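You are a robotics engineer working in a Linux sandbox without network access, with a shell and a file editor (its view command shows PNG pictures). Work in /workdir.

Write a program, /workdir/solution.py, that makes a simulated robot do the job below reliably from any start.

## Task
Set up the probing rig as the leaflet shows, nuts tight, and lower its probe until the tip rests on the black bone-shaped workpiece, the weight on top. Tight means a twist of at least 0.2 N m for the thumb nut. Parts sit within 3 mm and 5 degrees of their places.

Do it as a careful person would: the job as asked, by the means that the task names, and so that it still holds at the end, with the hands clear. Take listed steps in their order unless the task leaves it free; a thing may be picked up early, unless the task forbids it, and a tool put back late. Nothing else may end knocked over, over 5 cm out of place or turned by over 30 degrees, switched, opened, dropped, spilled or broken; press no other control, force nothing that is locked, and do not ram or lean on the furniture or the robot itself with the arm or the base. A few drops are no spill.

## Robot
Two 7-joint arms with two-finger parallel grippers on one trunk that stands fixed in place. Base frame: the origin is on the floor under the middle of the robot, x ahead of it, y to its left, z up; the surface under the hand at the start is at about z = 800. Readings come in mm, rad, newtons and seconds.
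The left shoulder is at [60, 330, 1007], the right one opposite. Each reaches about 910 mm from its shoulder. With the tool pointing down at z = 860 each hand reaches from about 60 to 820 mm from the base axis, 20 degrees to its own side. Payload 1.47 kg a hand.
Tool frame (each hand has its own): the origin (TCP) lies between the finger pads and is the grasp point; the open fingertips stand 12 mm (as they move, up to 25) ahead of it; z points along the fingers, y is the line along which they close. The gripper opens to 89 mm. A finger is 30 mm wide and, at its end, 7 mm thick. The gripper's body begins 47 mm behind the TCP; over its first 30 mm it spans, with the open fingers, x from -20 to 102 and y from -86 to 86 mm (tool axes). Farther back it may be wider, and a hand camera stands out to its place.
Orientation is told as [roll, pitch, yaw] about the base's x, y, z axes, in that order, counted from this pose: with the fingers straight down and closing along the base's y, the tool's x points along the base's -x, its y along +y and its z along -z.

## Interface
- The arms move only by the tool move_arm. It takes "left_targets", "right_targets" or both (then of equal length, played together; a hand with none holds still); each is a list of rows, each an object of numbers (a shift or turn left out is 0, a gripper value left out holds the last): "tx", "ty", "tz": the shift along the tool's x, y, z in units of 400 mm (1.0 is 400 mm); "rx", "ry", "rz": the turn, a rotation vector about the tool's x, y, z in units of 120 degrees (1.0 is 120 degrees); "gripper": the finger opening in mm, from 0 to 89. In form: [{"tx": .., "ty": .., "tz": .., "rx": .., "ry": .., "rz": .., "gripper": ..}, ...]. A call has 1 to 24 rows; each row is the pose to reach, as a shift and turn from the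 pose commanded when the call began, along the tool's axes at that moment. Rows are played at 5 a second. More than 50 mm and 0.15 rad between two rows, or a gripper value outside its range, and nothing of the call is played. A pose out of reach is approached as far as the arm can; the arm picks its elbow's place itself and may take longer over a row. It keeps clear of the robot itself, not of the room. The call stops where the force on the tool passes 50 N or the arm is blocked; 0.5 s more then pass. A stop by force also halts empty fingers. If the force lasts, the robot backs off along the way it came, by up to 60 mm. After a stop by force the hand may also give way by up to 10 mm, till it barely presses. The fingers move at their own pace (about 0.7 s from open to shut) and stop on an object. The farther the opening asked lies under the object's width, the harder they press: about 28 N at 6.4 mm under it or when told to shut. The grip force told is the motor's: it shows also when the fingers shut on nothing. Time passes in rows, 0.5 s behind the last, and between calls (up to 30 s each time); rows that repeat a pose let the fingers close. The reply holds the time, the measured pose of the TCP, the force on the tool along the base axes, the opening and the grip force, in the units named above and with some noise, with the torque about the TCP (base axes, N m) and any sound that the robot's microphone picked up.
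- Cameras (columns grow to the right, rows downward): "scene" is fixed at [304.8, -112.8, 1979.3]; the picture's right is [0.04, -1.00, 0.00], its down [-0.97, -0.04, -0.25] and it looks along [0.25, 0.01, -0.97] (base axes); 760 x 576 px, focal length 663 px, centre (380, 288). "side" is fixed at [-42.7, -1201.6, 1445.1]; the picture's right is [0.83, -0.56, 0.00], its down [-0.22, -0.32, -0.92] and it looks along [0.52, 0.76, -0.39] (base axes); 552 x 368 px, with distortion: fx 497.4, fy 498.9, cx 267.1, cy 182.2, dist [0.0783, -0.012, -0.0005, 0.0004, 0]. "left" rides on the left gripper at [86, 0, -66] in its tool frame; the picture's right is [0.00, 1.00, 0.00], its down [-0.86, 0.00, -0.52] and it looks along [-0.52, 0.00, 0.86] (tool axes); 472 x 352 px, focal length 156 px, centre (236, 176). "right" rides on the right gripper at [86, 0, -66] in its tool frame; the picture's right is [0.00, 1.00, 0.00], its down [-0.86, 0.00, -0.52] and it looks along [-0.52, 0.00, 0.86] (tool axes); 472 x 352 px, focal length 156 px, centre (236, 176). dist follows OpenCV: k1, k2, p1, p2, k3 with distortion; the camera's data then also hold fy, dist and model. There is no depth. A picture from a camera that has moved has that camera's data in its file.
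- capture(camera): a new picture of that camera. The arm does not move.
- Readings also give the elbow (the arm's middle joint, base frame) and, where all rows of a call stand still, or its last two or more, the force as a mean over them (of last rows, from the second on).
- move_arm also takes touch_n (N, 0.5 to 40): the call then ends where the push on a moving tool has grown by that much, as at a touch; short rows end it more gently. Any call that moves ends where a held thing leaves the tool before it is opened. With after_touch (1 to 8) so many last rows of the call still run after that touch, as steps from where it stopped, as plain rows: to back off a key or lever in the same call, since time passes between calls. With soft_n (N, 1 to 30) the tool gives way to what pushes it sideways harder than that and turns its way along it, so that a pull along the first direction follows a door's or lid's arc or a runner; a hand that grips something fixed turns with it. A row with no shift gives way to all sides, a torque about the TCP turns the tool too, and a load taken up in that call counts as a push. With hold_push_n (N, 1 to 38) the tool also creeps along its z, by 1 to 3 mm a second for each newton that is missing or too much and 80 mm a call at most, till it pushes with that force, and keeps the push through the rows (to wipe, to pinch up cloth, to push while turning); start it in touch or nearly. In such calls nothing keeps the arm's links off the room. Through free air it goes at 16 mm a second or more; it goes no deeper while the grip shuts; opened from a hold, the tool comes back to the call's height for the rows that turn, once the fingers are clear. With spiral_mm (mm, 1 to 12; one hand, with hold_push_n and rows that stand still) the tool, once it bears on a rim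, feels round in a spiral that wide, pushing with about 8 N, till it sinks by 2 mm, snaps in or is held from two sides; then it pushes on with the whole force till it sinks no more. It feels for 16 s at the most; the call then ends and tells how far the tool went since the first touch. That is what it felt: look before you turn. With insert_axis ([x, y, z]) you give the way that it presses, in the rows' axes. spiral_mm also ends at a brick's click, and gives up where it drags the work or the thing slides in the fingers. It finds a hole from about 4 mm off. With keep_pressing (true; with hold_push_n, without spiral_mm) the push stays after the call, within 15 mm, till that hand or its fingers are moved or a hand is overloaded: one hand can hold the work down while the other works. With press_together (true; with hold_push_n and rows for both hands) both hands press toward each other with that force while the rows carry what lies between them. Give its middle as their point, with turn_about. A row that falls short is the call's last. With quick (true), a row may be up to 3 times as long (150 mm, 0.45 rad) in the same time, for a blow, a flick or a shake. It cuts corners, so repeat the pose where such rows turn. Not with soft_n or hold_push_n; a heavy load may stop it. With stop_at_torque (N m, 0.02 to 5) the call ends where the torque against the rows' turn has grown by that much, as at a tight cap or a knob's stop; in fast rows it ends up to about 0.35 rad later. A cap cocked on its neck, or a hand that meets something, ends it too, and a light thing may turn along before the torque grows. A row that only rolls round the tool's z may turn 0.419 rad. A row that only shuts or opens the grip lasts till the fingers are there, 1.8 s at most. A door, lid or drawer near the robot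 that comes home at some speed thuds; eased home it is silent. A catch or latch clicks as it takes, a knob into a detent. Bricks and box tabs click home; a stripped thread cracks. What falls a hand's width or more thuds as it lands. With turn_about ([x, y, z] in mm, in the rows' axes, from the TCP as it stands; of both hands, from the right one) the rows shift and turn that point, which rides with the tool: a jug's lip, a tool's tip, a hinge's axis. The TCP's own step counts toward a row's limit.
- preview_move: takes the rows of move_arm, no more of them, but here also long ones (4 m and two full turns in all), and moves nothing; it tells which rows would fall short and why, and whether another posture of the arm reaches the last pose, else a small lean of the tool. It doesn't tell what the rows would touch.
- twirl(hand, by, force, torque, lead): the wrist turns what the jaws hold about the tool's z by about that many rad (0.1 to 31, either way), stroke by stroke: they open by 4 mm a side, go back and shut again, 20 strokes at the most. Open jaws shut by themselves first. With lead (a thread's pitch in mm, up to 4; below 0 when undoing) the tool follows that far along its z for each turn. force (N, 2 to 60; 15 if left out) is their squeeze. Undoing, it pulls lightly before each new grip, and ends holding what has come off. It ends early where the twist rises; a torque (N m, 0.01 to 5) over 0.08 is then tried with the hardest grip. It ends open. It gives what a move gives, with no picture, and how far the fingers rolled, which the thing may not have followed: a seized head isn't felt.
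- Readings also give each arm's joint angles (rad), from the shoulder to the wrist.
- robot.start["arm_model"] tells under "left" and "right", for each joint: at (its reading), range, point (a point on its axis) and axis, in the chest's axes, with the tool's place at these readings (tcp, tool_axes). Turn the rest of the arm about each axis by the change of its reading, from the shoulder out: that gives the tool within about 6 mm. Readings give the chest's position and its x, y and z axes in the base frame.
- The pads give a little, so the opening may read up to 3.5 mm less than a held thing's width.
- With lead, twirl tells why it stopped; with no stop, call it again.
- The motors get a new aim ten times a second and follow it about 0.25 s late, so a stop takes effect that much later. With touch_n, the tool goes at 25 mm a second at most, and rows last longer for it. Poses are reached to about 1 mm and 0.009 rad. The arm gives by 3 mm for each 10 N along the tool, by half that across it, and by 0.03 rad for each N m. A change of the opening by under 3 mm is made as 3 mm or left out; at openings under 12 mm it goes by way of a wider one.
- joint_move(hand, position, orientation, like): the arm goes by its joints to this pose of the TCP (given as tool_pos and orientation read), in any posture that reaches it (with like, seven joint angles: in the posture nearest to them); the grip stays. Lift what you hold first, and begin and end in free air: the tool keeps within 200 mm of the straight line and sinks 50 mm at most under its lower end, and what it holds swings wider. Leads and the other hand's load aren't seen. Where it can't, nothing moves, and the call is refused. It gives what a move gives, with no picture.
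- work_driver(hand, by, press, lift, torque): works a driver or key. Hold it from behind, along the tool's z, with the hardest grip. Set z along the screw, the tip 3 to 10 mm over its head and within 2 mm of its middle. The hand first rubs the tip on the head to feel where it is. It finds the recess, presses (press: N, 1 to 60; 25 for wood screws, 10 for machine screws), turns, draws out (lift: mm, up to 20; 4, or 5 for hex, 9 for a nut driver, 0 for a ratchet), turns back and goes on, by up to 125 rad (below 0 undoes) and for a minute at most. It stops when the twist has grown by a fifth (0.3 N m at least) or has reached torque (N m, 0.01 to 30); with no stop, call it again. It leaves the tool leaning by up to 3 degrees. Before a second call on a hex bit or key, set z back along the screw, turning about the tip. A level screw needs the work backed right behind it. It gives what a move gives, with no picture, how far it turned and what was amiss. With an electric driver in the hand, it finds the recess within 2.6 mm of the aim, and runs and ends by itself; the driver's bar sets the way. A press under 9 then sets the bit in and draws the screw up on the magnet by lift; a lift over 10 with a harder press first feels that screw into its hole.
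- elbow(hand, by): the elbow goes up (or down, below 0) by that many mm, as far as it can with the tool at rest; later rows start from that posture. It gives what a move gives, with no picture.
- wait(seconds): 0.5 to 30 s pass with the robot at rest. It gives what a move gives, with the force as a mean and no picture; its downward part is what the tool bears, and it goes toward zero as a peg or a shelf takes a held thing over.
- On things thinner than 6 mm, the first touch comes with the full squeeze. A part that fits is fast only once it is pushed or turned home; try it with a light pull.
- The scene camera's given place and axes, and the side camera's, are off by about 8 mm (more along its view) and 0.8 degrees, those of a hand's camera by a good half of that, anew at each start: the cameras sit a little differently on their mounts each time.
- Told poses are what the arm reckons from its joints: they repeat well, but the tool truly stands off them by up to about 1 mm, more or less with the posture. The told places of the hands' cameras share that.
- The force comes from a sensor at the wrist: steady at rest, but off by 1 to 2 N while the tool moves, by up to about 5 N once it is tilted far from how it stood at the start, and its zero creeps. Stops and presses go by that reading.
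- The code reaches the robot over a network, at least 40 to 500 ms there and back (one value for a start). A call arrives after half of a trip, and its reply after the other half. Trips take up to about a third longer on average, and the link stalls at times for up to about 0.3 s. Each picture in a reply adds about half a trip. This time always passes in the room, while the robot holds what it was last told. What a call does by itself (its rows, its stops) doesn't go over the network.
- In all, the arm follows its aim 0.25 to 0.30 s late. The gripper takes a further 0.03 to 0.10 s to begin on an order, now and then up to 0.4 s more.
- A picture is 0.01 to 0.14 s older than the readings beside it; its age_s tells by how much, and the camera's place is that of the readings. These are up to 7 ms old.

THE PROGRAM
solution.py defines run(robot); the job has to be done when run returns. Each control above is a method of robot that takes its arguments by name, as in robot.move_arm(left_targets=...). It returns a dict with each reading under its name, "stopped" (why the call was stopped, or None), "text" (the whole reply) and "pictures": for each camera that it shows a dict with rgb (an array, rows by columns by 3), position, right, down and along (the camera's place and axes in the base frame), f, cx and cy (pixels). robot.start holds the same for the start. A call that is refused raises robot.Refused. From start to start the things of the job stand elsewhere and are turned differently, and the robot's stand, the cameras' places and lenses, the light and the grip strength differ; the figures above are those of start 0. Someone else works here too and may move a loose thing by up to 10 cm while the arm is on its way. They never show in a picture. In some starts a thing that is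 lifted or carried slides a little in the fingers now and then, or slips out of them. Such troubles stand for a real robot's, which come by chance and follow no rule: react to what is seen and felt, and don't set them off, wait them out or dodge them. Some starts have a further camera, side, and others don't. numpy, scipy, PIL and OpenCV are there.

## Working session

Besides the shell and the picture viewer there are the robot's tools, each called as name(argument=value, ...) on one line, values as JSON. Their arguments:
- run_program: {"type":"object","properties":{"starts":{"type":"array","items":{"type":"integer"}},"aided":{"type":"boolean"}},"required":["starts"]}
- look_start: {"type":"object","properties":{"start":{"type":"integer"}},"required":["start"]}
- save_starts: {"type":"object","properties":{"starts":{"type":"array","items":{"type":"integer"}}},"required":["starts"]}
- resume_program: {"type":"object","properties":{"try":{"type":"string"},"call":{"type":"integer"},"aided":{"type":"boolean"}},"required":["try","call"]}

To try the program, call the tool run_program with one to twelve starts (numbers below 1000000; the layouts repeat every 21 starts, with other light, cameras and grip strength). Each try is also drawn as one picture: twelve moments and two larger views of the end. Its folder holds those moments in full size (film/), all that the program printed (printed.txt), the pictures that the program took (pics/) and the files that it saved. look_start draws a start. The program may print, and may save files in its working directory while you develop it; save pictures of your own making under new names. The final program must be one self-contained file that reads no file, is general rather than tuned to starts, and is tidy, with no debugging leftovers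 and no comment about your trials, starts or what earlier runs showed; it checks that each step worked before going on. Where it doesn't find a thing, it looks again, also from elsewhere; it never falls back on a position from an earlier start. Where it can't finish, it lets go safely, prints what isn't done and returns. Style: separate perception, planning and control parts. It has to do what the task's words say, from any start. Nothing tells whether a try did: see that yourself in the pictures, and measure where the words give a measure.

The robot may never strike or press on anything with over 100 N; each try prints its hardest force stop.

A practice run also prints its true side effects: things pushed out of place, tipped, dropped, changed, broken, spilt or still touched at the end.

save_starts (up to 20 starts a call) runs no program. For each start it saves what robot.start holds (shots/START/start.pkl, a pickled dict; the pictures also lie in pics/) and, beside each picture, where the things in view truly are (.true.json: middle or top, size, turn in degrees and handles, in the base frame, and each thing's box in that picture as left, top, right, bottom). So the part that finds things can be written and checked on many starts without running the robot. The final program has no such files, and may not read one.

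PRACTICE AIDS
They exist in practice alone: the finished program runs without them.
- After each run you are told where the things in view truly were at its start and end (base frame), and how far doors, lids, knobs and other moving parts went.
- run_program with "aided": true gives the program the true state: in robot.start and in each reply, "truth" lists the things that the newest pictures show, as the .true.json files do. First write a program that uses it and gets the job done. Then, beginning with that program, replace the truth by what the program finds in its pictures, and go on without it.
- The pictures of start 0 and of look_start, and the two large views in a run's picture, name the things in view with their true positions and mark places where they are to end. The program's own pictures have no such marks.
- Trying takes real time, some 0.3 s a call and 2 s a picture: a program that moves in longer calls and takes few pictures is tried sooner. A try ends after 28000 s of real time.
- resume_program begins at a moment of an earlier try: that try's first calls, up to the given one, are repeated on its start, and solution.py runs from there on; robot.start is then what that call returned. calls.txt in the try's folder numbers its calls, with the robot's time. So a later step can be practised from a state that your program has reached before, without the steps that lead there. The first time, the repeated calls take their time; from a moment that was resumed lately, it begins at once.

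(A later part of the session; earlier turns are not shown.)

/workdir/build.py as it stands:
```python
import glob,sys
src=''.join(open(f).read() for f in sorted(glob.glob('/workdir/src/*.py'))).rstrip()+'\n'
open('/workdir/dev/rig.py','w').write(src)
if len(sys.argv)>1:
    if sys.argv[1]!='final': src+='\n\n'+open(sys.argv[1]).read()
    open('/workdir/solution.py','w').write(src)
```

```bash
cd /workdir && sed -n 1,360p src/d_planning.py
```

```text
# ======================================================================================================================
# Planning
# ======================================================================================================================

# A price, then the room beside and under the fingers, then the room beside and under the rest of the hand.
CLEARANCES = ((3.0, 1.5, 1.2, 6.0, 4.0), (1.0, 3.0, 1.2, 9.0, 7.0), (0.4, 4.5, 1.2, 13.5, 11.0),
              (0.2, 6.0, 1.2, 19.5, 16.0), (0.0, 6.0, 3.0, 19.5, 16.0))
PICK_GAP, RELEASE_GAP, SWAYING_GAP, TIPPING_GAP = 12.0, 9.0, 36.0, 58.0
RESTING_PLACE = np.array([300.0, 480.0, 1080.0])
NEAREST_REACH, EASY_REACH, SCREWING_REACH, FARTHEST_REACH = 300.0, 660.0, 688.0, 900.0
LONGEST_DRAG, WIDE_OPEN = 46.0, 88.0

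# A price for a part that has, within some distance of it, something of more than some height.
CRAMPS = ((2.0, 7.5, 4.0), (1.5, 15.0, 4.0), (0.7, 22.5, 4.0), (0.7, 30.0, 12.0), (1.0, 45.0, 45.0), (0.5, 75.0, 45.0),
          (0.5, 120.0, 60.0))

# Small turns about the tool's x and y, with a price, by which the hand may stand askew for want of a better way.
SQUARE = [(0.0, 0.0, 0.0)]
PICK_SKEWS = SQUARE + [(side * angle, 0.0, 0.7 + 8.0 * angle)
                       for side in (-1, 1) for angle in (0.05, 0.1, 0.2, 0.4, 0.6)]
NUT_SKEWS = SQUARE + [(*(angle * way), 90.0 * angle) for angle in (0.025, 0.05) for way in circle(1.0, count=8)]


class Arm:
    """The kinematics of one arm, worked out for many postures at once."""

    def __init__(self, start, hand):
        model = start["arm_model"][hand]
        chest = pose(start["chest position"], rotation_from_axes(start["chest axes"]))
        self.zero = np.array(model["at"])
        self.low, self.high = np.transpose(model["range"]) + [[0.06], [-0.06]]
        self.low[3] = 0.55
        self.points, self.axes = apply(chest, model["point"]), unit(np.array(model["axis"]) @ chest[:3, :3].T)
        self.tool = chest @ pose(model["tcp"], rotation_from_axes(model["tool_axes"]))
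        self.shoulder = self.points[0]
        self.roll_sense = np.sign(self.axes[6] @ self.tool[:3, 2])
        self.rest = pose(RESTING_PLACE * [1.0, np.sign(self.shoulder[1]), 1.0], tool_rotation(0.0))
        self.pillars = np.array([self.shoulder, chest[:3, 3], self.shoulder, self.rest[:3, 3]])
        self.pillars[2:, 1] *= -1.0
        self.crosses = np.cross(np.eye(3), self.axes[:, None])

    def forward(self, joints):
        """The tool's poses, and a point on each joint's axis with that axis."""
        change = (joints - self.zero)[..., None, None]
        spins = np.eye(3) + np.sin(change) * self.crosses + (1 - np.cos(change)) * (self.crosses @ self.crosses)
        rotation, shift, points, axes = np.tile(np.eye(3), (len(joints), 1, 1)), 0.0, [], []
        for k in range(7):
            points.append(rotation @ self.points[k] + shift)
            axes.append(rotation @ self.axes[k])
            rotation = rotation @ spins[:, k]
            shift = points[k] - rotation @ self.points[k]
        return pose(shift, rotation) @ self.tool, np.stack(points, 1), np.stack(axes, 1)

    def solve(self, tools, near=None):
        """Postures for the tool poses, and how awkward each is (infinite where there is none)."""
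        joints = self._guess(tools) if near is None else np.tile(near, (len(tools), 1)) if near.ndim == 1 else near
        steps = 24 if near is None else 12
        for step in range(steps + 1):
            reached, points, axes = self.forward(joints)
            error = np.c_[(tools[:, :3, 3] - reached[:, :3, 3]) / 300,
                          np.cross(reached[:, :3, :3], tools[:, :3, :3], axis=1).sum(2) / 2]
            if step == steps:
                break
            effect = np.concatenate([np.cross(axes, reached[:, None, :3, 3] - points) / 300, axes], 2)
            effect[:, 2] *= 0.5
            pull = -joints * [0, 0, 1.0, 0, 0.05, 0, 0] * (near is None and step < steps - 8)
            wanted = error - np.einsum("nji,nj->ni", effect, pull)
            damping = np.eye(6) * (2e-4 + 0.02 * np.sum(error ** 2, 1))[:, None, None]
            weights = np.linalg.solve(np.swapaxes(effect, 1, 2) @ effect + damping, wanted[..., None])
            change = pull + (effect @ weights)[..., 0]
            change[:, 2] *= 0.5
            joints = joints + change * np.minimum(1.0, 0.5 / (np.abs(change).max(1, keepdims=True) + 1e-9))
            if near is None:
                joints[:, 6] = (joints[:, 6] + np.pi) % (2 * np.pi) - np.pi
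            joints[:, :6] = np.clip(joints[:, :6], self.low[:6], self.high[:6])
        size = np.abs(joints)
        awkward = (5.0 * np.maximum(1.05 - joints[:, 3], 0.0) + 5.0 * np.maximum(joints[:, 3] - 2.75, 0.0)
                   + 0.12 * size[:, 6] + 3.0 * np.maximum(size[:, 6] - 2.5, 0.0) + 0.5 * size[:, 2]
                   + 0.4 * size[:, 4] * np.exp(-joints[:, 5] ** 2) + 3.0 * np.maximum(size[:, 4] - 2.2, 0.0))
        parallel = np.sum(reached[:, :3, :3] * tools[:, :3, :3], (1, 2)) > 2.9
        exact = parallel & (np.linalg.norm(error, axis=1) < 3e-3) & (size[:, 6] < self.high[6])
        return joints, np.where(exact & self._clear_of_robot(points), awkward, np.inf)

    def _clear_of_robot(self, points):
        """Whether forearm and wrist keep away from the arm's foot, the trunk, and the other arm's foot and hand."""
        spine = np.stack([points[:, 3], (points[:, 3] + points[:, 5]) / 2, points[:, 5], points[:, 6]], 1)
        room = apart(spine[:, :, None], self.pillars) - [170.0, 150.0, 220.0, 220.0]
        room[..., 0] += np.maximum(spine[..., 2] - self.shoulder[2] - 60.0, 0.0) * 2.0
        return room.min((1, 2)) > 0.0

    def _guess(self, tools):
        outward = tools[:, :3, 3] - 200.0 * tools[:, :3, 2] - self.shoulder
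        joints = np.tile([0.0, 0.2, 0.0, 1.8, 0.0, 1.0, 0.0], (len(tools), 1))
        joints[:, 0] = np.sign(self.axes[0, 2]) * np.arctan2(outward[:, 1], outward[:, 0])
        reached = self.forward(joints)[0]
        rest = np.swapaxes(swing(reached[:, :3, 2], tools[:, :3, 2]) @ reached[:, :3, :3], 1, 2) @ tools[:, :3, :3]
        joints[:, 6] = self.roll_sense * heading(rest)
        return joints

    def bulge(self, start, end):
        """How far the tool strays from the straight line when the joints go straight from one posture to another."""
        path = self.forward(np.linspace(start, end, 9))[0][:, :3, 3]
        strays = path - np.linspace(path[0], path[-1], 9)
        return max(np.linalg.norm(strays, axis=1).max(), 3.0 * (path[[0, -1], 2].min() - path[:, 2].min()))

    def forearm(self, joints):
        """Points under the wrist and the forearm."""
        points = self.forward(joints)[1]
        spine = points[:, 5:6] + np.array([0.0, 0.15, 0.3, 0.5])[:, None] * (points[:, 3:4] - points[:, 5:6])
        rim = np.vstack([at_height(circle(60.0, count=8), -45.0), [[0.0, 0.0, -70.0]]])
        return (spine[:, :, None] + rim).reshape(len(joints), -1, 3)


@functools.cache
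def hand_skin(opening):
    """Points on the fingers and on the rest of the hand, in the tool's frame."""
    return np.float32(box_skin(finger_boxes(opening), 6.5)), np.float32(box_skin(housing_boxes(opening), 13.0))


@functools.cache
def hand_corners(width, gap):
    """The outermost corners of fingers that hold something this wide, and of the hand when they are opened from it."""
    boxes = finger_boxes(width)[::3] + housing_boxes(width + gap)[:6]
    return np.float32(np.vstack([lattice(x, y, z[1:]) for x, y, z in boxes]))


def crowding(terrain, tools, opening):
    """A cost for how near the hand comes to things at each pose; infinite where it would touch."""
    fingers, housing = hand_skin(round(opening))
    cost, left = np.full(len(tools), np.inf), np.arange(len(tools))
    tools = np.float32(tools)
    left = left[terrain.headroom(apply(tools, np.vstack([fingers[::9], housing[::9]])), 1.5) > 0.0]
    fingers, housing = apply(tools[left], fingers), apply(tools[left], housing)
    clear = np.arange(len(left))
    for price, finger_margin, finger_room, housing_margin, housing_room in CLEARANCES:
        clear = clear[terrain.headroom(fingers[clear], finger_margin) > finger_room]
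        clear = clear[terrain.headroom(housing[clear], housing_margin) > housing_room]
        cost[left[clear]] = price
    return cost


def travel_room(terrain, tools, opening, load=(), margin=19.5):
    """How far the hand and its load stay above the things round them."""
    points = np.vstack([*(skin[::2] for skin in hand_skin(round(opening))), np.reshape(load, (-1, 3))])
    return terrain.headroom(apply(tools, points), margin)


def plan_route(arm, terrain, start, goal, opening, load=(), roundabout=False):
    """Postures to pass through, the last being the goal, so that straight moves of the joints stay clear, or None."""
    def clear(route, margin, wanted):
        path = np.vstack([np.linspace(a, b, int(np.abs(b - a).max() / 0.02) + 2)
                          for a, b in itertools.pairwise([start] + route)])
        tools = arm.forward(path)[0]
        room = np.minimum(travel_room(terrain, tools, opening, load, margin),
                          terrain.headroom(arm.forearm(path), margin))
        from_ends = np.minimum(*(np.linalg.norm(tools[:, :3, 3] - tools[k, :3, 3], axis=1) for k in (0, -1)))
        return np.all(room > np.minimum(min(room[0], room[-1], 12.0) - 4.0 + 0.2 * from_ends, wanted))

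    @functools.cache
    def lifted(end, height):
        joints = (start, goal)[end]
        tool = arm.forward(joints[None])[0]
        inward = unit((arm.shoulder - tool[0, :3, 3]) * [1, 1, 0])
        shifts = height * (UP + np.outer([0.0, 0.4, 0.8, 1.3], inward))
        postures, costs = arm.solve(shifted(tool, shifts), joints)
        return [postures[np.argmax(costs < 3.0)]] if height and np.any(costs < 3.0) else []

    folded = [np.r_[joints[0], -0.4, 0.0, 1.75, joints[4:]] for joints in (start, goal)]
    heights = sorted(itertools.product((0.0, 50.0, 100.0, 170.0, 250.0), repeat=2), key=sum)
    rooms = (19.5, 35.0), (19.5, 15.0), (12.0, 15.0), (7.5, 10.0)
    for room, middle, (leave, arrive) in itertools.product(rooms, ([], folded)[roundabout:], heights):
        route = lifted(0, leave) + middle + lifted(1, arrive) + [goal]
        if clear(route, *room):
            return route
    return None


def plan_view(arm, terrain, target, facing, distance, lean, opening, load=()):
    """A tool pose and posture from which the hand's camera sees the target well, or None."""
    options = lattice(np.radians([0, -20, 20, -45, 45, -75, 75, -110, 110]), np.radians([0, 12, 24, 36, -10]),
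                      [0.0, 30.0, 60.0, 100.0, 150.0])
    rotations = tool_rotation(facing + options[:, 0], lean + options[:, 1])
    offsets = CAMERA_PLACE + np.outer(distance + options[:, 2], [-0.34, 0.0, 0.94])
    tools = pose(target - np.einsum("nij,nj->ni", rotations, offsets), rotations)
    free = np.flatnonzero((travel_room(terrain, tools, opening, load) > 15.0)
                          & (apart(tools[:, :3, 3], arm.shoulder) > 185.0))
    if not len(free):
        return None
    joints, costs = arm.solve(tools[free])
    costs = 0.5 * costs + np.abs(options[free]) @ [1.0, 1.5, 0.015]
    costs[terrain.headroom(arm.forearm(joints), 19.5) < 20.0] = np.inf
    best = np.argmin(costs)
    return (tools[free[best]], joints[best]) if np.isfinite(costs[best]) else None


def plan_perch(arm, terrain, tool, joints, least, opening, load=()):
    """The lowest pose and posture, at least so far over a tool pose, that the arm can travel to and from, or None."""
    options = lattice(least + np.arange(0.0, 160.0, 12.0), [0.0, 6.0, 14.0, 28.0, 50.0, -20.0, -60.0])
    inward = unit((arm.shoulder - tool[:3, 3]) * [1, 1, 0])
    tools = shifted(tool, np.outer(options[:, 0], UP) + np.outer(options[:, 1], inward))
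    postures, costs = arm.solve(tools, joints)
    costs = 0.3 * costs + np.abs(options) @ [0.02, 0.1] + 5.0 * (options[:, 1] < 0.0)
    costs[travel_room(terrain, tools, opening, load) < 12.0] = np.inf
    return (tools[costs.argmin()], postures[costs.argmin()]) if np.isfinite(costs.min()) else None


class Grasps:
    """The ways to hold a shape: tool poses in its frame, with pinch points, widths and costs."""

    def __init__(self, shape):
        self.shape = shape
        rows = []
        for grip in shape.grips:
            facings = [grip.angle] if shape.round else [grip.angle, grip.angle + np.pi]
            leans = np.radians(np.arange(-175.0, 181.0, 5.0))
            for lean in leans[np.abs(leans) <= grip.most_lean]:
                for tool, height, cost in self._pad_places(grip, lean):
                    rows += [(pose([*grip.place, 0.0], about("z", facing)) @ tool, [*grip.place, height], grip.width,
                              grip.price + cost) for facing in facings]
        rows += [] if shape.round else self._by_the_faces()
        self.tools, self.pinches, self.widths, self.costs = (np.array(column) for column in zip(*rows))
        self.axial = (self.tools[:, 2, 2] < -0.999) & (apart(self.tools[:, :3, 3], np.zeros(3)) < 0.5)

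    def _by_the_faces(self):
        """Grasps on a flat part's rim with the pads on its two faces, for when it stands on its edge."""
        shape, rows = self.shape, []
        for point, tangent in zip(*walk(shape.outlines[0], 10.0)[:2]):
            rim, inward = np.r_[point, shape.height / 2], np.array([-tangent[1], tangent[0], 0.0])
            along, across, _ = np.abs(rim - shape.anchor)
            if along < 50.0 and abs(inward[1]) > 0.9:
                for angle, side in itertools.product((-0.5, 0.0, 0.5), (-1.0, 1.0)):
                    axis = about("z", angle) @ [0.0, np.sign(inward[1]), 0.0]
                    tool = pose(rim + 11.0 * inward - finger_reach(shape.height) * axis,
                                np.stack([np.cross(side * UP, axis), side * UP, axis], 1))
                    cost = 1.0 + along / 50 + (shape.breadth / 2 - across) / 6
                    rows.append((tool, rim + 5.0 * inward, shape.height, cost))
        return rows

    def _pad_places(self, grip, lean):
        """Places of the pads on the grip's line, each with the height of the contact and a cost for a weak hold."""
        tip, rotation = finger_reach(grip.width), tool_rotation(0.0, lean)
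        side = 1.0 if lean >= 0.0 else -1.0
        corners = np.array([[-15.0, 0.0, tip], [15.0, 0.0, tip]]) @ rotation.T
        line = at_height(np.zeros((1, 2)), 0.0) + np.outer(np.arange(grip.low + 0.5, grip.high), UP)
        centred = np.max(side * (corners[:, 0] - (tip - 9.0) * rotation[0, 2]))
        reaches = [centred] + [reach for reach in {4.4, min(9.0, grip.width / 2 - 1.6), grip.width / 2 - 1.6}
                               if self.shape.round and reach < centred - 1.0]
        step = 2.0 if grip.high - grip.low < 30.0 else 3.0
        lowest = 1.7 if abs(lean) < np.pi / 2 else self.shape.height - 1.7 - np.ptp(corners[:, 2])
        for reach in reaches:
            for level in np.arange(grip.low - 30.0 + (lowest - grip.low) % step, grip.high, step):
                tool = pose([side * (reach - np.max(side * corners[:, 0])), 0.0, level - corners[:, 2].min()], rotation)
                x, _, z = apply(inverse(tool), line).T
                inset = np.clip(np.minimum(15.0 - np.abs(x), np.minimum(tip - z, z - tip + 26.0)), 0.0, 5.0)
                firm = inset.sum() > (7.0 if abs(lean) > 1.9 else 11.0)
                if firm and apply(inverse(tool), self.shape.skin)[:, 2].min() > -38.0:
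                    height = inset @ line[:, 2] / inset.sum()
                    lever = np.linalg.norm(np.r_[grip.place, height] - self.shape.anchor)
                    yield tool, height, (20.0 + 0.4 * lever) / inset.sum() + 0.03 * abs(reach - centred)


grasps_of = functools.cache(Grasps)


def same_poses(shape, frame):
    """The poses in which a shape takes up the same room."""
    if not shape.round:
        return frame @ pose(np.zeros(3), about("z", [0.0, np.pi][:1 + shape.reversible]))
    across = unit(np.cross(UP, frame[:3, 2]) + [0.0, 1e-4, 0.0])
    across = unit(across - (across @ frame[:3, 2]) * frame[:3, 2])
    frame = pose(frame[:3, 3], np.stack([np.cross(across, frame[:3, 2]), across, frame[:3, 2]], 1))
    if abs(frame[2, 2]) > 0.9:
        rolls = np.arange(0.0, 360.0, 15.0)
    else:
        rolls = np.add.outer([0.0, 180.0], [0.0, -5.0, 5.0, -15.0, 15.0, -30.0, 30.0]).ravel()
    poses = frame @ pose(np.zeros(3), about("z", np.radians(rolls)))
    if shape.reversible and frame[2, 2] < 0.9:
        poses = np.vstack([poses, poses @ pose(shape.height * UP, about("x", np.pi))])
    return poses


@dataclass
class Stance:
    """How the hand stands at a part: the part's pose, the tool's pose and the arm's posture."""

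    part: np.ndarray
    tool: np.ndarray
    joints: np.ndarray


class Station:
    """A place where a part rests or is to go, with the cost of each grasp there for each arm.

    `depth` is how far the part has to go straight up to be free, and `gap` how much wider than the part the fingers
    open. Grasps that are not along the part's axis cost `off_axis` more, and so do tool poses near `shunned` ones."""

    def __init__(self, shape, frame, arms, terrain, depth, gap, skews=SQUARE, off_axis=0.0, shunned=()):
        self.frame, self.arms, self.terrain, self.depth, self.gap = frame, arms, terrain, depth, gap
        self.grasps = grasps = grasps_of(shape)
        skews, self.parts = np.array(skews), same_poses(shape, frame)
        pinches = np.einsum("gij,gj->gi", inverse(grasps.tools)[:, :3], at_height(grasps.pinches, 1.0))
        spins = turn(np.c_[skews[:, :2], np.zeros(len(skews))])
        about_pinches = pose(pinches[:, None] - np.einsum("sij,gj->gsi", spins, pinches), spins)
        self.holds = np.float32(grasps.tools[:, None] @ about_pinches)
        self.prices = np.float32(np.stack([self._first_sift(np.float32(part) @ self.holds, shunned) + skews[:, 2]
                                           for part in self.parts], 1))
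        self.prices[~grasps.axial] += off_axis
        self.floor = self.prices.min((1, 2))
        self.costs = np.full((len(arms), len(grasps.costs)), np.nan)
        self.stances = {}

    def _first_sift(self, tools, shunned):
        """A price for the hand's lean, or infinity where one of its outermost corners would plainly hit something."""
        leans = np.arccos(np.clip(-tools[..., 2, 2], -1.0, 1.0))
        camera_low = np.maximum(-tools[..., 2, 0], 0.0)
        prices = 0.8 * leans + 1.5 * camera_low ** 2 + 2.5 * np.maximum(leans - 0.9, 0.0) * (self.grasps.shape is PROBE)
        prices[(leans > 1.7) | (camera_low > 0.8)] = np.inf
        for width in np.unique(self.grasps.widths):
            chosen = np.isfinite(prices) & (self.grasps.widths == width)[:, None]
            corners = apply(tools[chosen], hand_corners(width, self.gap))
            prices[chosen] += np.where(self.terrain.headroom(corners, 1.5) > 1.2, 0.0, np.inf)
        for tool in shunned:
            prices += 1.5 * ((np.linalg.norm(tools[..., :3, 3] - tool[:3, 3], axis=-1) < 15.0)
                             & (np.sum(tools[..., :3, :3] * tool[:3, :3], (-1, -2)) > 2.8))
        return prices

    def rate(self, grasps):
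        """The costs of these grasps here, for each arm."""
        fresh = grasps[np.isnan(self.costs[0, grasps])]
        self.costs[:, fresh] = np.inf
        rows, parts, skews = np.nonzero(np.isfinite(self.prices[fresh]))
        rows = fresh[rows]
        tools, prices = self.parts[parts] @ self.holds[rows, skews], self.prices[rows, parts, skews]
        for width in np.unique(self.grasps.widths[rows]):
            same = self.grasps.widths[rows] == width
            prices[same] += np.maximum(*(crowding(self.terrain, tools[same], width + gap) for gap in (0.0, self.gap)))
        for number, arm in enumerate(self.arms):
            wrists = tools[:, :3, 3] - 247.0 * tools[:, :3, 2]
            near = np.flatnonzero(np.isfinite(prices) & (np.linalg.norm(wrists - arm.shoulder, axis=1) < 730.0))
            if not len(near):
                continue
            joints, awkward = arm.solve(tools[near])
            awkward = np.maximum(awkward, arm.solve(raised(tools[near], max(self.depth + 8.0, 30.0)), joints)[1])
            awkward[self.terrain.headroom(arm.forearm(joints), 19.5) < 10.0] = np.inf
            for k, posture, cost in zip(near, joints, prices[near] + 0.5 * awkward):
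                if cost < self.costs[number, rows[k]]:
                    self.costs[number, rows[k]] = cost
                    self.stances[number, rows[k]] = Stance(self.parts[parts[k]], tools[k].copy(), posture.copy())
        return self.costs[:, grasps]


@dataclass
class Move:
    """One arm takes a part from one station to another in one grasp."""

    cost: float
    arm: int
    grasp: int
    source: Station
    target: Station
```

```bash
cd /workdir && sed -n 361,690p src/d_planning.py
```

```text
    @property
    def pick(self):
        return self.source.stances[self.arm, self.grasp]

    @property
    def place(self):
        return self.target.stances[self.arm, self.grasp]

    @property
    def width(self):
        return self.source.grasps.widths[self.grasp]

    @property
    def hold(self):
        """The part's pose in the tool's frame."""
        return inverse(self.source.grasps.tools[self.grasp])

    def placing(self, frame, hold):
        """The tool's pose that sets the part, held as it now is, in a new frame of the target."""
        askew = self.hold @ inverse(self.place.part) @ self.place.tool
        return frame @ inverse(self.target.frame) @ self.place.part @ inverse(hold) @ askew


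def plan_move(source, target, limit=np.inf):
    """The cheapest move between two stations that costs less than `limit`, or None."""
    grasps = source.grasps
    floor = grasps.costs + source.floor + target.floor
    order = np.argsort(floor)
    best = None
    for batch in np.array_split(order, len(order) // 24 + 1):
        batch = batch[floor[batch] + 0.3 < limit]
        if not len(batch):
            break
        batch = batch[np.isfinite(source.rate(batch).min(0))]
        costs = grasps.costs[batch] + source.rate(batch) + target.rate(batch)
        if len(batch) and costs.min() < limit:
            arm, k = np.unravel_index(costs.argmin(), costs.shape)
            limit = costs.min()
            best = Move(limit, int(arm), int(batch[k]), source, target)
    return best


def free_spots(bench, terrain, arms, near, size, count=3):
    """Roomy spots on the table, within easy reach and not far from a point."""
    points = apply(bench, lattice(np.arange(-290.0, 100.0, 15.0), np.arange(-510.0, 560.0, 15.0), [0.0]))
    rooms = np.zeros(len(points))
    for radius in np.arange(12.0, 200.0, 12.0):
        rings = points[:, None] + at_height(circle(radius, count=int(radius / 2) + 6), 0.0)
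        rooms[(rooms == radius - 12.0) & (terrain.height(rings, 7.5).max(1) <= TABLE_LEVEL + 0.5)] = radius
    arm = min(arms, key=lambda one: np.linalg.norm(one.shoulder - near))
    reach = np.linalg.norm((points - arm.shoulder)[:, :2], axis=1)
    costs = (np.abs(reach - 420.0) / 100 + np.linalg.norm(points - near, axis=1) / 250
             - np.minimum(rooms, size + 100.0) / 35)
    costs[(rooms < size + 15.0) | (reach < 230.0)] = np.inf
    spots = []
    while len(spots) < count and np.isfinite(costs.min()):
        spots.append(points[costs.argmin()])
        costs[np.linalg.norm(points - spots[-1], axis=1) < 110.0] = np.inf
    return spots


def rest_stations(shape, spots, arms, terrain, lying):
    """Stations where a part can be stood or laid on the table.

    A flat part is laid down by leaning it past its balance, so that it falls on its face as the fingers open wide."""
    gap, rotations = RELEASE_GAP, np.eye(3)[None]
    if not shape.round:
        rotations = about("z", np.arange(4 if shape.reversible else 8) * np.pi / 4)
        if lying:
            slope = np.arctan2(shape.breadth, shape.height) - 0.25
            gap, rotations = TIPPING_GAP, np.vstack([rotations @ about("x", side * slope) for side in (-1.0, 1.0)])
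    elif lying:
        rotations = about("z", np.arange(6 if shape.reversible else 12) * np.pi / 6) @ about("y", np.pi / 2)
    if not spots or shape in ((ROUND, WEIGHT) if lying else (PROBE,)):
        return []
    return [Station(shape, frame, arms, terrain, 0.0, gap)
            for frame in resting_poses(shape, np.array(spots), rotations)]


def plan_transfer(source, goal, rests):
    """The first move on the cheapest way to the goal: straight there, or by way of one or two rests on the table.

    `rests(lying)` gives the stations at which the part can be stood or laid down."""
    rest_price, dear = 3.0, 14.0
    best = plan_move(source, goal, dear)
    limit = best.cost if best else 3 * dear
    onward = {}
    for lying in (False, True)[:1 + source.grasps.shape.round]:
        if limit < (rest_price + 2.5) * (1 + lying) and not (lying and not onward):
            break
        standing = dict(onward)
        for rest in rests(lying):
            first = plan_move(source, rest, min(dear, limit - rest_price - 1.0))
            if lying and first is None:
                continue
            ways = [(goal, 0.0)] + [(station, cost + rest_price) for station, cost in standing.items()]
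            onward[rest] = np.inf
            for station, cost in ways:
                move = plan_move(rest, station, min(dear, onward[rest] - cost, limit - cost - rest_price))
                onward[rest] = move.cost + cost if move else onward[rest]
            if first and first.cost + rest_price + onward[rest] < limit:
                best, limit = first, first.cost + rest_price + onward[rest]
    return best


def ways_out(part, world, arms, snags):
    """Straight shifts that are open to a part, each with a cost for how far it then still is from lying free.

    `snags` are places where it could not be grasped."""
    terrain, cell, half = world.terrain(part), 4.0, 70
    shifts = lattice(*[np.arange(-half, half + 1) * cell] * 2, [0.0])
    skin = part.skin[np.argsort(part.skin[:, 2])[:int(0.6 * len(part.skin))]]
    skins, centres = np.float32(skin[::len(skin) // 80 + 1] + shifts[:, None]), part.centre + shifts
    overlaps = -terrain.headroom(skins, -3.0).reshape(2 * half + 1, -1)
    border = 50.0 + part.shape.size / 2
    brink = ~world.on_table(centres, border) & world.on_table(part.centre, border)
    shut = (overlaps > max(overlaps[half, half], 0.0) + 1.5) | brink.reshape(overlaps.shape)
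    reaches = np.min([apart(centres, arm.shoulder) for arm in arms], 0)
    cramped = np.maximum(np.maximum(reaches - EASY_REACH, NEAREST_REACH - reaches), 0.0) / 30
    for price, margin, height in CRAMPS:
        cramped += price * (terrain.height(skins, margin).max(1) > terrain.height(centres) + height)
    for snag in snags:
        cramped += 1.5 * np.exp(-(apart(centres, snag) / 50.0) ** 2)
    cramped = remaining = np.float32(np.where(shut, 99.0, cramped.reshape(shut.shape)))
    for _ in range(2 * half):
        by_neighbour = cv2.erode(remaining, np.ones((3, 3))) + 0.012 * cell
        remaining = np.where(shut, remaining, np.minimum(remaining, by_neighbour))
    lengths = np.arange(1, half // 2) * cell
    rays = circle(1.0, count=24)[:, None] * lengths[:, None]
    cells = tuple(np.moveaxis(np.int32(np.rint(rays / cell)) + half, -1, 0))
    costs = np.minimum(cramped, remaining + 0.5)[cells] + 0.003 * lengths
    usable = (np.cumsum(shut[cells], 1) == 0) & (np.arange(len(lengths)) % 3 == 0) & (lengths > 10.0)
    return at_height(rays[usable], 0.0), costs[usable]


def pressing_poses(part, seed, count=2500):
    """Tool poses at which the shut fingertips lie on top of a part, with a price for leaning or being off centre."""
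    random, skin = np.random.default_rng(seed), part.skin
    leans = at_height(random.normal(size=(count, 2)) * random.uniform(0.0, 0.6, (count, 1)), 0.0)
    rotations = turn(leans) @ tool_rotation(random.uniform(0.0, 2 * np.pi, count))
    top = skin[skin[:, 2] > skin[:, 2].max() - 1.0]
    middle = top.mean(0)
    places = middle + (random.choice(top, count) - middle) * random.uniform(0.0, 0.7, (count, 1))
    tools = pose(places + random.normal(size=(count, 3)) * 6.0 - finger_reach(0.0) * rotations[:, :, 2], rotations)
    tips = apply(tools, at_height(lattice(spaced(-15.0, 15.0, 3.0), [-6.0, 0.0, 6.0]), finger_reach(0.0)))
    rooms = tips[..., 2] - np.minimum(*(Terrain(0.0, pieces).height(tips) for pieces in ([top], part.pieces())))
    bearing = rooms < rooms.min(1, keepdims=True) + 0.7
    off_middle = apart(np.einsum("nk,nkj->nj", bearing, tips) / bearing.sum(1, keepdims=True), middle)
    prices = off_middle / min(part.shape.size, 40.0) + 0.8 * np.linalg.norm(leans, axis=1) + 0.3 / bearing.sum(1)
    return raised(tools, -rooms.min(1)), np.where(rooms.min(1) < 50.0, prices, np.inf)


def dab_targets(tool, load):
    """Tool poses round the likeliest one, from which a held part's foot may find its opening.

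    A long part's foot is most likely off because it has swung between the pads, so the tool swings the other way."""
    if load.shape is not PROBE:
        return shifted(tool, at_height(np.vstack([[0.0, 0.0], circle(1.3, count=6), circle(2.6, count=10)]), 0.0))
    offsets = np.array([(4.0 * along + 2.0 * (across % 2), 3.3 * across)
                        for along in range(-3, 4) for across in (0, -1, 1)])
    offsets = offsets[np.argsort(np.linalg.norm(offsets / [5.0, 2.0], axis=1))]
    twists = np.c_[np.outer(offsets[:, 1], tool[:3, 1]), np.outer(offsets[:, 0] / PROBE.anchor[2], tool[:3, 1])]
    return twisted(tool, twists, apply(tool, load.centre))


def righting(shape, leaning, upright, closing):
    """The motion that takes a leaning part upright once pads have squared it along their `closing` direction."""
    head, axis = apply(leaning, shape.anchor), leaning[:3, 2]
    shift = (apply(upright, shape.anchor) - head) * [1.0, 1.0, 0.0]
    shift, axis = (vector - (vector @ closing) * closing for vector in (shift, axis))
    return twisted(np.eye(4), np.r_[shift, turn_vector(swing(unit(axis), UP))], head)


class Planner:
    """Chooses which part to take next, with which arm and how."""

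    def __init__(self, world, arms):
        self.world, self.arms, self.shunned, self.snags = world, arms, [], []

    def next_move(self, step):
        """The part to move next for a step, a move for it if it can be grasped, and whether that move mounts it."""
        world = self.world
        in_the_way = world.in_the_way(step)
        parts = sorted(world.at_hand(step.shape),
                       key=lambda part: (part not in in_the_way, abs(part.pose[2, 2]) < 0.95, -part.support))
        blockers = [other for other in in_the_way if other.shape is not step.shape]
        if not blockers:
            for part in parts:
                if not world.lying_over(part) and (way := self._towards(step, part, world.terrain(part))):
                    return part, *way
            blockers = [other for part in parts for other in world.lying_over(part)]
            blockers += [part for part in parts if not part.shape.round and tilt(part.pose) > 0.8]
        stuck = []
        for other in blockers or self._crowding_out(step, parts):
            if move := self.clearing(other):
                return other, move, False
            stuck.append(other)
        return (stuck or parts)[0], None, False

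    def nudging(self, part):
        """How to draw a part that cannot be grasped towards more room, with the shut fingertips on top of it.

        Gives the arm's number, its stance at the start, and the shift."""
        terrain, whole = self.world.terrain(part), self.world.terrain()
        self.snags.append(Part(part.shape, part.pose))
        snags = [old.centre for old in self.snags if old.shape is part.shape]
        shifts, shift_prices = ways_out(part, self.world, self.arms, snags)
        tools, prices = pressing_poses(part, len(self.snags))
        prices += crowding(whole, raised(tools, 4.0), 0.0)
        free = np.argsort(prices)[:min(np.isfinite(prices).sum(), 900)]
        tools, prices, best, limit = tools[free], prices[free], None, np.inf
        for number, arm in enumerate(self.arms if len(tools) else ()):
            joints, awkward = arm.solve(tools)
            awkward = np.maximum(awkward, arm.solve(raised(tools, 35.0), joints)[1])
            starts = np.where(whole.headroom(arm.forearm(joints), 19.5) > 10.0, prices + 0.3 * awkward, np.inf)
            for price, shift in sorted(zip(shift_prices, shifts), key=lambda pair: pair[0]):
                left = np.argsort(starts)[:min(np.sum(starts + price < limit), 80)]
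                if not len(left):
                    break
                path = np.outer(spaced(0.0, 1.0, 12.0 / np.linalg.norm(shift))[1:], shift)
                crowded = np.max([crowding(terrain, shifted(tools[left], way), 0.0) for way in path], 0)
                costs = starts[left] + price + 0.5 * crowded
                if costs.min() < limit:
                    costs += 0.1 * arm.solve(shifted(tools[left], shift + 35.0 * UP), joints[left])[1]
                if costs.min() < limit:
                    limit, k = costs.min(), left[costs.argmin()]
                    best = number, Stance(part.pose, tools[k], joints[k]), shift
        if best is None:
            raise Setback(f"there is no way to take the {part.shape.name}", part.centre)
        return best

    def cut_short(self, move):
        """The move changed so that the held part goes to a rest on the table, or else back to where it came from."""
        shape = move.source.grasps.shape
        rests = self._rests(Part(shape, move.source.frame), self.world.terrain())
        for lying in (False, True):
            costs = {rest: rest.rate(np.array([move.grasp]))[move.arm, 0] for rest in rests(lying)}
            if costs and np.isfinite(min(costs.values())):
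                return Move(move.cost, move.arm, move.grasp, move.source, min(costs, key=costs.get))
        return Move(move.cost, move.arm, move.grasp, move.source, move.source)

    def on_the_spot(self, step, slanting=False):
        """A move that tells how to hold a step's part in its place, or `slanting` as it now leans there.

        A nut has to be held along its axis."""
        frame = self.world.base @ self.world.mounted[step] if slanting else self.world.goal(step)
        gap, skews, off_axis = (RELEASE_GAP, NUT_SKEWS, np.inf) if step.thread else (SWAYING_GAP, SQUARE, 0.0)
        seat = Station(step.shape, frame, self.arms, self.world.terrain(step), 0.0, gap, skews, off_axis, self.shunned)
        if (move := plan_move(seat, seat)) is None:
            raise Setback(f"there is no way to take the {step.shape.name} in its place")
        return move

    def clearing(self, part):
        """A move that sets a part aside, or None."""
        terrain = self.world.terrain(part)
        rests = self._rests(part, terrain)
        for source, lying in itertools.product(self._sources(part, terrain), (False, True)):
            if moves := [move for rest in rests(lying) if (move := plan_move(source, rest))]:
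                return min(moves, key=lambda move: move.cost)
        return None

    def drawing_near(self, allowance):
        """How to drag the base by a stud that is too far off for its nut to be turned, or None.

        Gives the arm's number, its stance with one open finger behind the stud, and the pull."""
        world, terrain = self.world, self.world.terrain()
        ways = [(number, foot, (arm.shoulder - foot) * [1.0, 1.0, 0.0])
                for foot in (world.goal(stud)[:3, 3] for stud in STUDS) for number, arm in enumerate(self.arms)]
        number, foot, way = max((min(pair, key=lambda one: np.linalg.norm(one[2])) for pair in (ways[:2], ways[2:])),
                                key=lambda one: np.linalg.norm(one[2]))
        excess = np.linalg.norm(way) - SCREWING_REACH
        if excess < 0.0 or allowance < 8.0:
            return None
        turns, sides, skews, heights = lattice(np.arange(-0.75, 0.8, 0.15), [-1.0, 1.0], [0.0, 0.06, 0.12, 0.2],
                                               np.arange(62.0, 104.0, 8.0)).T
        directions = about("z", turns) @ unit(way)
        lengths = np.minimum((excess + 14.0) / np.cos(turns), allowance)
        rotations = (turn(np.cross(directions, UP) * -skews[:, None])
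                     @ tool_rotation(np.arctan2(directions[:, 1], directions[:, 0]) + sides * np.pi / 2))
        slack = 7.0 + skews * (STUD_HEIGHT - heights)
        ahead = WIDE_OPEN / 2 - STUD.radius - slack
        tools = pose(foot + np.outer(heights, UP) + directions * ahead[:, None], rotations)
        joints, awkward = self.arms[number].solve(tools)
        costs = (crowding(terrain, tools, WIDE_OPEN) + 0.3 * awkward + 3.0 * skews + 0.04 * heights + np.abs(turns)
                 + 0.3 * np.maximum(excess - lengths * np.cos(turns), 0.0))
        costs += self.arms[number].solve(raised(tools, STUD_HEIGHT + 25.0 - heights), joints)[1] * 0.3
        rims = apply(world.base, at_height(walk(BASE_OUTLINE, 5.0)[0], 0.0)) + (directions * lengths[:, None])[:, None]
        plates = [plate for plate in world.plates() if plate.shape is not BASE]
        for price, parts in ((0.5, plates), (0.15, world.loose)):
            beside = Terrain(0.0, [piece for part in parts for piece in part.pieces()])
            costs += price * np.sum(beside.height(rims, 3.0) > 0.0, 1)
        best = np.argmin(costs)
        if not np.isfinite(costs[best]):
            return None
        return number, Stance(world.base, tools[best], joints[best]), directions[best] * (lengths + slack)[best]

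    def _crowding_out(self, step, parts):
        """The loose parts without which one of the given parts could be brought to the step's place."""
        world = self.world
        for part, other in itertools.product(parts, world.loose):
            nearness = min(apart(other.centre, point) for point in (part.centre, world.goal(step)[:3, 3]))
            if (other is not part and nearness < part.shape.size + other.shape.size + 90.0
                    and self._towards(step, part, world.terrain(part, other))):
                yield other

    def _towards(self, step, part, terrain):
        goal, rests = self._goal(step, terrain), self._rests(part, terrain)
        for source in self._sources(part, terrain):
            if move := plan_transfer(source, goal, rests):
                return move, move.target is goal
        return None

    def _sources(self, part, terrain):
        depth = max(0.0, -terrain.headroom(part.skin, 9.0))
        for skews in (SQUARE, PICK_SKEWS):
            yield Station(part.shape, part.pose, self.arms, terrain, depth, PICK_GAP, skews, shunned=self.shunned)

    def _goal(self, step, terrain):
        return Station(step.shape, self.world.goal(step), self.arms, terrain, step.stroke, RELEASE_GAP,
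                       off_axis=1.0 * (step.thread > 0.0), shunned=self.shunned)

    def _rests(self, part, terrain):
        spots = functools.cache(lambda: free_spots(self.world.bench, terrain, self.arms, part.centre, part.shape.size))
        return functools.cache(lambda lying: rest_stations(part.shape, spots(), self.arms, terrain, lying))
```

```bash
cd /workdir && cat dev/res.py && ls; ls runs 2>/dev/null | tail -20; find . -maxdepth 2 -name "039_start189*"
```

```text
import pickle, json
np.set_printoptions(precision=2,suppress=True,linewidth=220)
def resumed(robot,cfg):
    start=pickle.load(open(f"/workdir/shots/{cfg['start']}/start.pkl",'rb'))
    class Rec:
        Refused=robot.Refused
        def __getattr__(s,n): return getattr(robot,n)
    Rec.start=start
    job=Job(Rec()); seats,nx,s=pickle.load(open(f"/workdir/dev/sv/{cfg['run']}.pkl",'rb'))
    SH={x.name:x for x in PART_SHAPES}
    pic=start['pictures']['scene']; job.first_scene=View(pic,told_camera(pic))
    w=job.world=World.__new__(World); w.base,w.bench,w.trays=s['base'],s['bench'],s['trays']; w.unexplored,w.decoys,w.missed=[],[],[]
    w.loose=[Part(SH[n],*r) for n,*r in s['loose']]; w.mounted={st:pose(st.place) for st in STUDS}; job.first_things=w.snapshot()
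    w.loose=[p for p in w.loose if p.shape.name in cfg['loose']]
    for st in STEPS[:cfg['mounted']]: w.mounted[st]=pose(st.place)
    job.tightened=[st for st in w.mounted if st.thread]
    r=robot.wait(seconds=0.5)
    for h in job.hands: h.seat=seats[h.name]; h.reply=r; h.aim=h.tool
    job.hand=job.hands[cfg['hand']]; job.planner=Planner(w,[h.arm for h in job.hands]); job.base_home=w.base[:3,3]
    def state(): return ' '.join(f"{st.shape.name} tilt {np.degrees(tilt(w.mounted[st])):.1f} off {w.offset(st)[:2]} z{(w.mounted[st][2,3]-st.place[2]):.1f}" for st in w.mounted if st.sways)+' loose '+str([(p.shape.name,p.centre.round(0)) for p in w.loose])
    for name in ('true_up','centre','pick','put_down','mount','recover','seek','nudge'):
        def wrap(f,name=name):
            def g(*a,**k):
                try: return f(*a,**k)
                finally: print(f"t{job.hand.reply['t']:.0f}",name,job.hand.name,state())
            return g
        setattr(job,name,wrap(getattr(job,name)))
    return job
def finish(job,stop=lambda job:False):
    try:
        for _ in range(25):
            if (step:=job.due()) and not stop(job): job.do(step)
    except job.troubles as trouble: print('Giving up',trouble)
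def push_over(job,angle,top):
    """Test only: tips the probe over with the shut fingertips."""
    w=job.world; hand=job.take_turn(job.hands[1]); G=apply(w.base,GUIDE_CENTRE); d=w.base[:3,:3]@[np.cos(angle),np.sin(angle),0]
    hand.grip(0.0); face=np.arctan2(*(G-hand.arm.shoulder)[1::-1])
    tool=pose(G-d*52+(top+finger_reach(0.))*UP,tool_rotation(face)); j=hand.arm.solve(tool[None])[0][0]
    hand.hover(w.terrain(),Stance(tool,tool,j),40.); hand.glide(raised(tool,40)); hand.glide(tool)
    hand.feel(shifted(tool,d*32),5.,1.5); hand.glide(shifted(hand.aim,-d*20)); hand.glide(raised(hand.aim,50)); hand.rise(w.terrain()); hand.grip(70.)
    job.recover(STEPS[16],G)
def run(robot):
    cfg=json.load(open('/workdir/cfg.json')); job=resumed(robot,cfg); w=job.world
    if cfg.get('spot'): 
        if cfg['mounted']==16: w.missed.append(Part(WEIGHT,w.goal(STEPS[16])))
        job.recover(STEPS[cfg['mounted']],np.array(cfg['spot'],float))
    job.stirrings=cfg.get('stirrings',0)
    finish(job)
    for angle in cfg.get('push',[]):
        print('PUSH',angle); push_over(job,np.radians(angle),cfg['top']); job.truings=0; job.stirrings=cfg.get('stirrings',0); job.planner.shunned=[]; finish(job)
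    job.retire(); print([job.lack(s) for s in STEPS if not job.finished(s)])
build.py
cfg.json
dev
lg.py
mem.txt
mont.py
pics
runs
shots
solution.py
src
src_old_1
src_old_10
src_old_2
src_old_3
src_old_4
src_old_5
src_old_6
src_old_7
src_old_8
src_old_9
start0
summ.py
038_start181
038_start182
038_start183
038_start184
038_start185
038_start186
038_start187
038_start188
039_start189
039_start190
039_start191
039_start192
039_start193
039_start194
039_start195
039_start196
039_start197
039_start198
039_start199
041_start199
./runs/039_start189
```

```bash
cd /workdir && cat runs/039_start189/printed.txt | tail -30; grep -c . runs/039_start189/calls.txt; sed -n '770,850p' runs/039_start189/calls.txt | cut -c1-140
```

```text
Trying again: the dowel is not seen in its place
Trying again: the column is not seen in its place
Trying again: the probe was not found
Trying again: the probe was not found
Trying again: the probe was not found
Trying again: the probe was not found
Trying again: the probe was not found
Trying again: the probe was not found
Trying again: the probe was not found
Trying again: the probe was not found
Trying again: the probe was not found
Trying again: the probe was not found
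Trying again: the probe was not found
Trying again: the probe was not found
Trying again: the probe was not found
Trying again: the probe was not found
Trying again: the probe was not found
Giving up: the probe was not found
Not done: placing a probe, placing a weight
4827
770 1151.3 s move_arm
771 1152.7 s move_arm
772 1153.7 s wait
773 1153.8 s capture
774 1155.9 s move_arm
775 1156.9 s wait
776 1157.0 s capture
777 1159.7 s move_arm
778 1161.9 s joint_move
779 1164.0 s joint_move
780 1164.1 s capture
781 1167.3 s joint_move
782 1169.5 s joint_move
783 1170.5 s wait
784 1170.6 s capture
785 1172.3 s joint_move
786 1173.3 s wait
787 1173.4 s capture
788 1175.7 s joint_move
789 1176.7 s wait
790 1176.8 s capture
791 1179.1 s joint_move
792 1180.1 s wait
793 1180.2 s capture
794 1181.9 s joint_move
795 1182.9 s wait
796 1183.0 s capture
797 1200.2 s joint_move
798 1203.2 s joint_move
799 1204.2 s wait
800 1204.3 s capture
801 1206.0 s joint_move
802 1207.1 s wait
803 1207.2 s capture
804 1209.3 s joint_move
805 1210.4 s wait
806 1210.4 s capture
807 1212.6 s joint_move
808 1213.7 s wait
809 1213.7 s capture
810 1215.5 s joint_move
811 1216.6 s wait
812 1216.6 s capture
813 1219.4 s joint_move
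814 1221.2 s joint_move
815 1223.6 s joint_move
816 1224.7 s wait
817 1224.7 s capture
818 1226.6 s joint_move
819 1227.7 s wait
820 1227.8 s capture
821 1229.9 s joint_move
822 1230.9 s wait
823 1231.0 s capture
824 1233.1 s joint_move
825 1234.2 s wait
826 1234.2 s capture
827 1235.5 s joint_move
828 1236.5 s wait
829 1236.6 s capture
830 1238.2 s move_arm
831 1239.8 s joint_move
832 1241.6 s joint_move
833 1243.8 s joint_move
834 1246.2 s joint_move
835 1247.2 s wait
836 1247.3 s capture
837 1249.0 s joint_move
838 1250.0 s wait
839 1250.1 s capture
840 1252.5 s joint_move
841 1253.6 s wait
842 1253.6 s capture
843 1256.0 s joint_move
844 1257.1 s wait
845 1257.2 s capture
846 1258.7 s joint_move
847 1259.8 s wait
848 1259.8 s capture
849 1273.5 s joint_move
850 1276.1 s joint_move
```

```bash
cd /workdir && echo '{"start":189,"run":"039_start189","loose":["weight"],"mounted":15,"hand":1}' > cfg.json && python3 build.py dev/res.py
```

```text
(no output)
```

resume_program(try="039_start189", call=780)

```text
start 189: the program ran to its end; ended at 1589 s after 272 calls; force stops 0; side effects: none; picture: runs/042_start189/film.png
truly, at the start (base frame, mm): probing base middle [553.0, -60.0, 858.0], turned 178.0 degrees; locating dowel middle [633.0, 290.0, 827.0], turned 109.0 degrees; locating dowel middle [568.0, 432.0, 821.0], turned 144.0 degrees; locating dowel middle [640.0, 416.0, 821.0], turned 18.0 degrees; locating dowel middle [740.0, 285.0, 827.0], turned 156.0 degrees; locating dowel middle [646.0, 145.0, 827.0], turned 92.0 degrees; bone-shaped workpiece middle [770.0, 358.0, 819.0], turned -160.0 degrees; bowed workpiece middle [728.0, 185.0, 819.0], turned -90.0 degrees; round workpiece middle [658.0, 191.0, 819.0],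 turned 75.0 degrees; datum ball middle [587.0, 118.0, 828.0], turned 52.0 degrees; bridge column middle [677.0, -310.0, 842.0], turned -73.0 degrees; bridge column middle [691.0, -393.0, 842.0], turned -2.0 degrees; probe bridge middle [739.0, -326.0, 822.0], turned -88.0 degrees; guide bush middle [571.0, -255.0, 819.0], turned 51.0 degrees; plunger probe middle [670.0, -510.0, 821.0], turned -10.0 degrees; probe weight middle [545.0, -487.0, 807.0], turned 52.0 degrees
truly, at the end (base frame, mm): probing base middle [553.0, -60.0, 858.0], turned 178.0 degrees; locating dowel middle [647.0, -11.0, 827.0], turned 79.0 degrees; locating dowel middle [592.0, -101.0, 827.0], turned 79.0 degrees; locating dowel middle [512.0, -99.0, 827.0], turned -21.0 degrees; locating dowel middle [523.0, -14.0, 827.0], turned 127.0 degrees; locating dowel middle [587.0, -9.0, 827.0], turned 150.0 degrees; bone-shaped workpiece middle [556.0, -100.0, 831.0], turned 179.0 degrees; bowed workpiece middle [617.0, -18.0, 831.0], turned 179.0 degrees; round workpiece middle [523.0, -14.0, 831.0], turned 59.0 degrees; datum ball middle [457.0, -12.0, 835.0], turned 65.0 degrees; bridge column middle [651.0, -103.0, 854.0], turned -45.0 degrees; bridge column middle [452.0, -96.0, 854.0], turned 26.0 degrees; probe bridge middle [552.0, -100.0, 896.0], turned -2.0 degrees; guide bush middle [552.0, -99.0, 904.0], turned -29.0 degrees; plunger probe middle [552.0, -99.0, 917.0], turned 126.0 degrees; probe weight middle [551.0, -98.0, 981.0], turned 66.0 degrees
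t1185 recover right  loose [('weight', array([ 544., -486.,  807.]))]
t1206 recover right  loose [('weight', array([ 546., -486.,  807.]))]
t1238 recover right  loose [('weight', array([ 546., -486.,  807.]))]
t1258 recover right  loose [('weight', array([ 546., -486.,  807.])), ('probe', array([ 611., -652.,  821.]))]
t1258 seek right  loose [('weight', array([ 546., -486.,  807.])), ('probe', array([ 611., -652.,  821.]))]
t1277 pick right  loose [('weight', array([ 546., -486.,  807.]))]
t1330 mount right probe tilt 2.4 off [ 3.08 -1.87] z0.0 loose [('weight', array([ 546., -486.,  807.]))]
t1348 pick right probe tilt 2.4 off [ 3.08 -1.87] z0.0 loose []
t1392 mount right probe tilt 2.8 off [ 3.36 -1.28] z-0.2 weight tilt 2.8 off [ 4.41 -1.54] z-0.4 loose []
t1452 centre right probe tilt 2.7 off [-3.28 -1.81] z0.0 weight tilt 2.7 off [-4.31 -2.1 ] z-0.1 loose []
t1579 centre left probe tilt 0.7 off [-0.74  1.29] z0.1 weight tilt 0.7 off [-0.8   1.55] z0.1 loose []
[]
```

```bash
cd /workdir && echo '{}' > cfg.json && python3 build.py final && cp solution.py dev/solution_043.py && rm -rf src_old_11 && cp -r src src_old_11 && python3 -m pyflakes solution.py 2>&1 | head; awk 'length>120' solution.py | wc -l; grep -n "open(\|pickle\|json" solution.py; df -h /workdir | tail -1
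```

```text
python3.13: No module named pyflakes
0
323:        return points, tangents, lengths * self._open(points, eye), places, areas * self._open(places, eye), tones
325:    def _open(self, points, eye):
/dev/vda        252G   16G   66G  20% /
```

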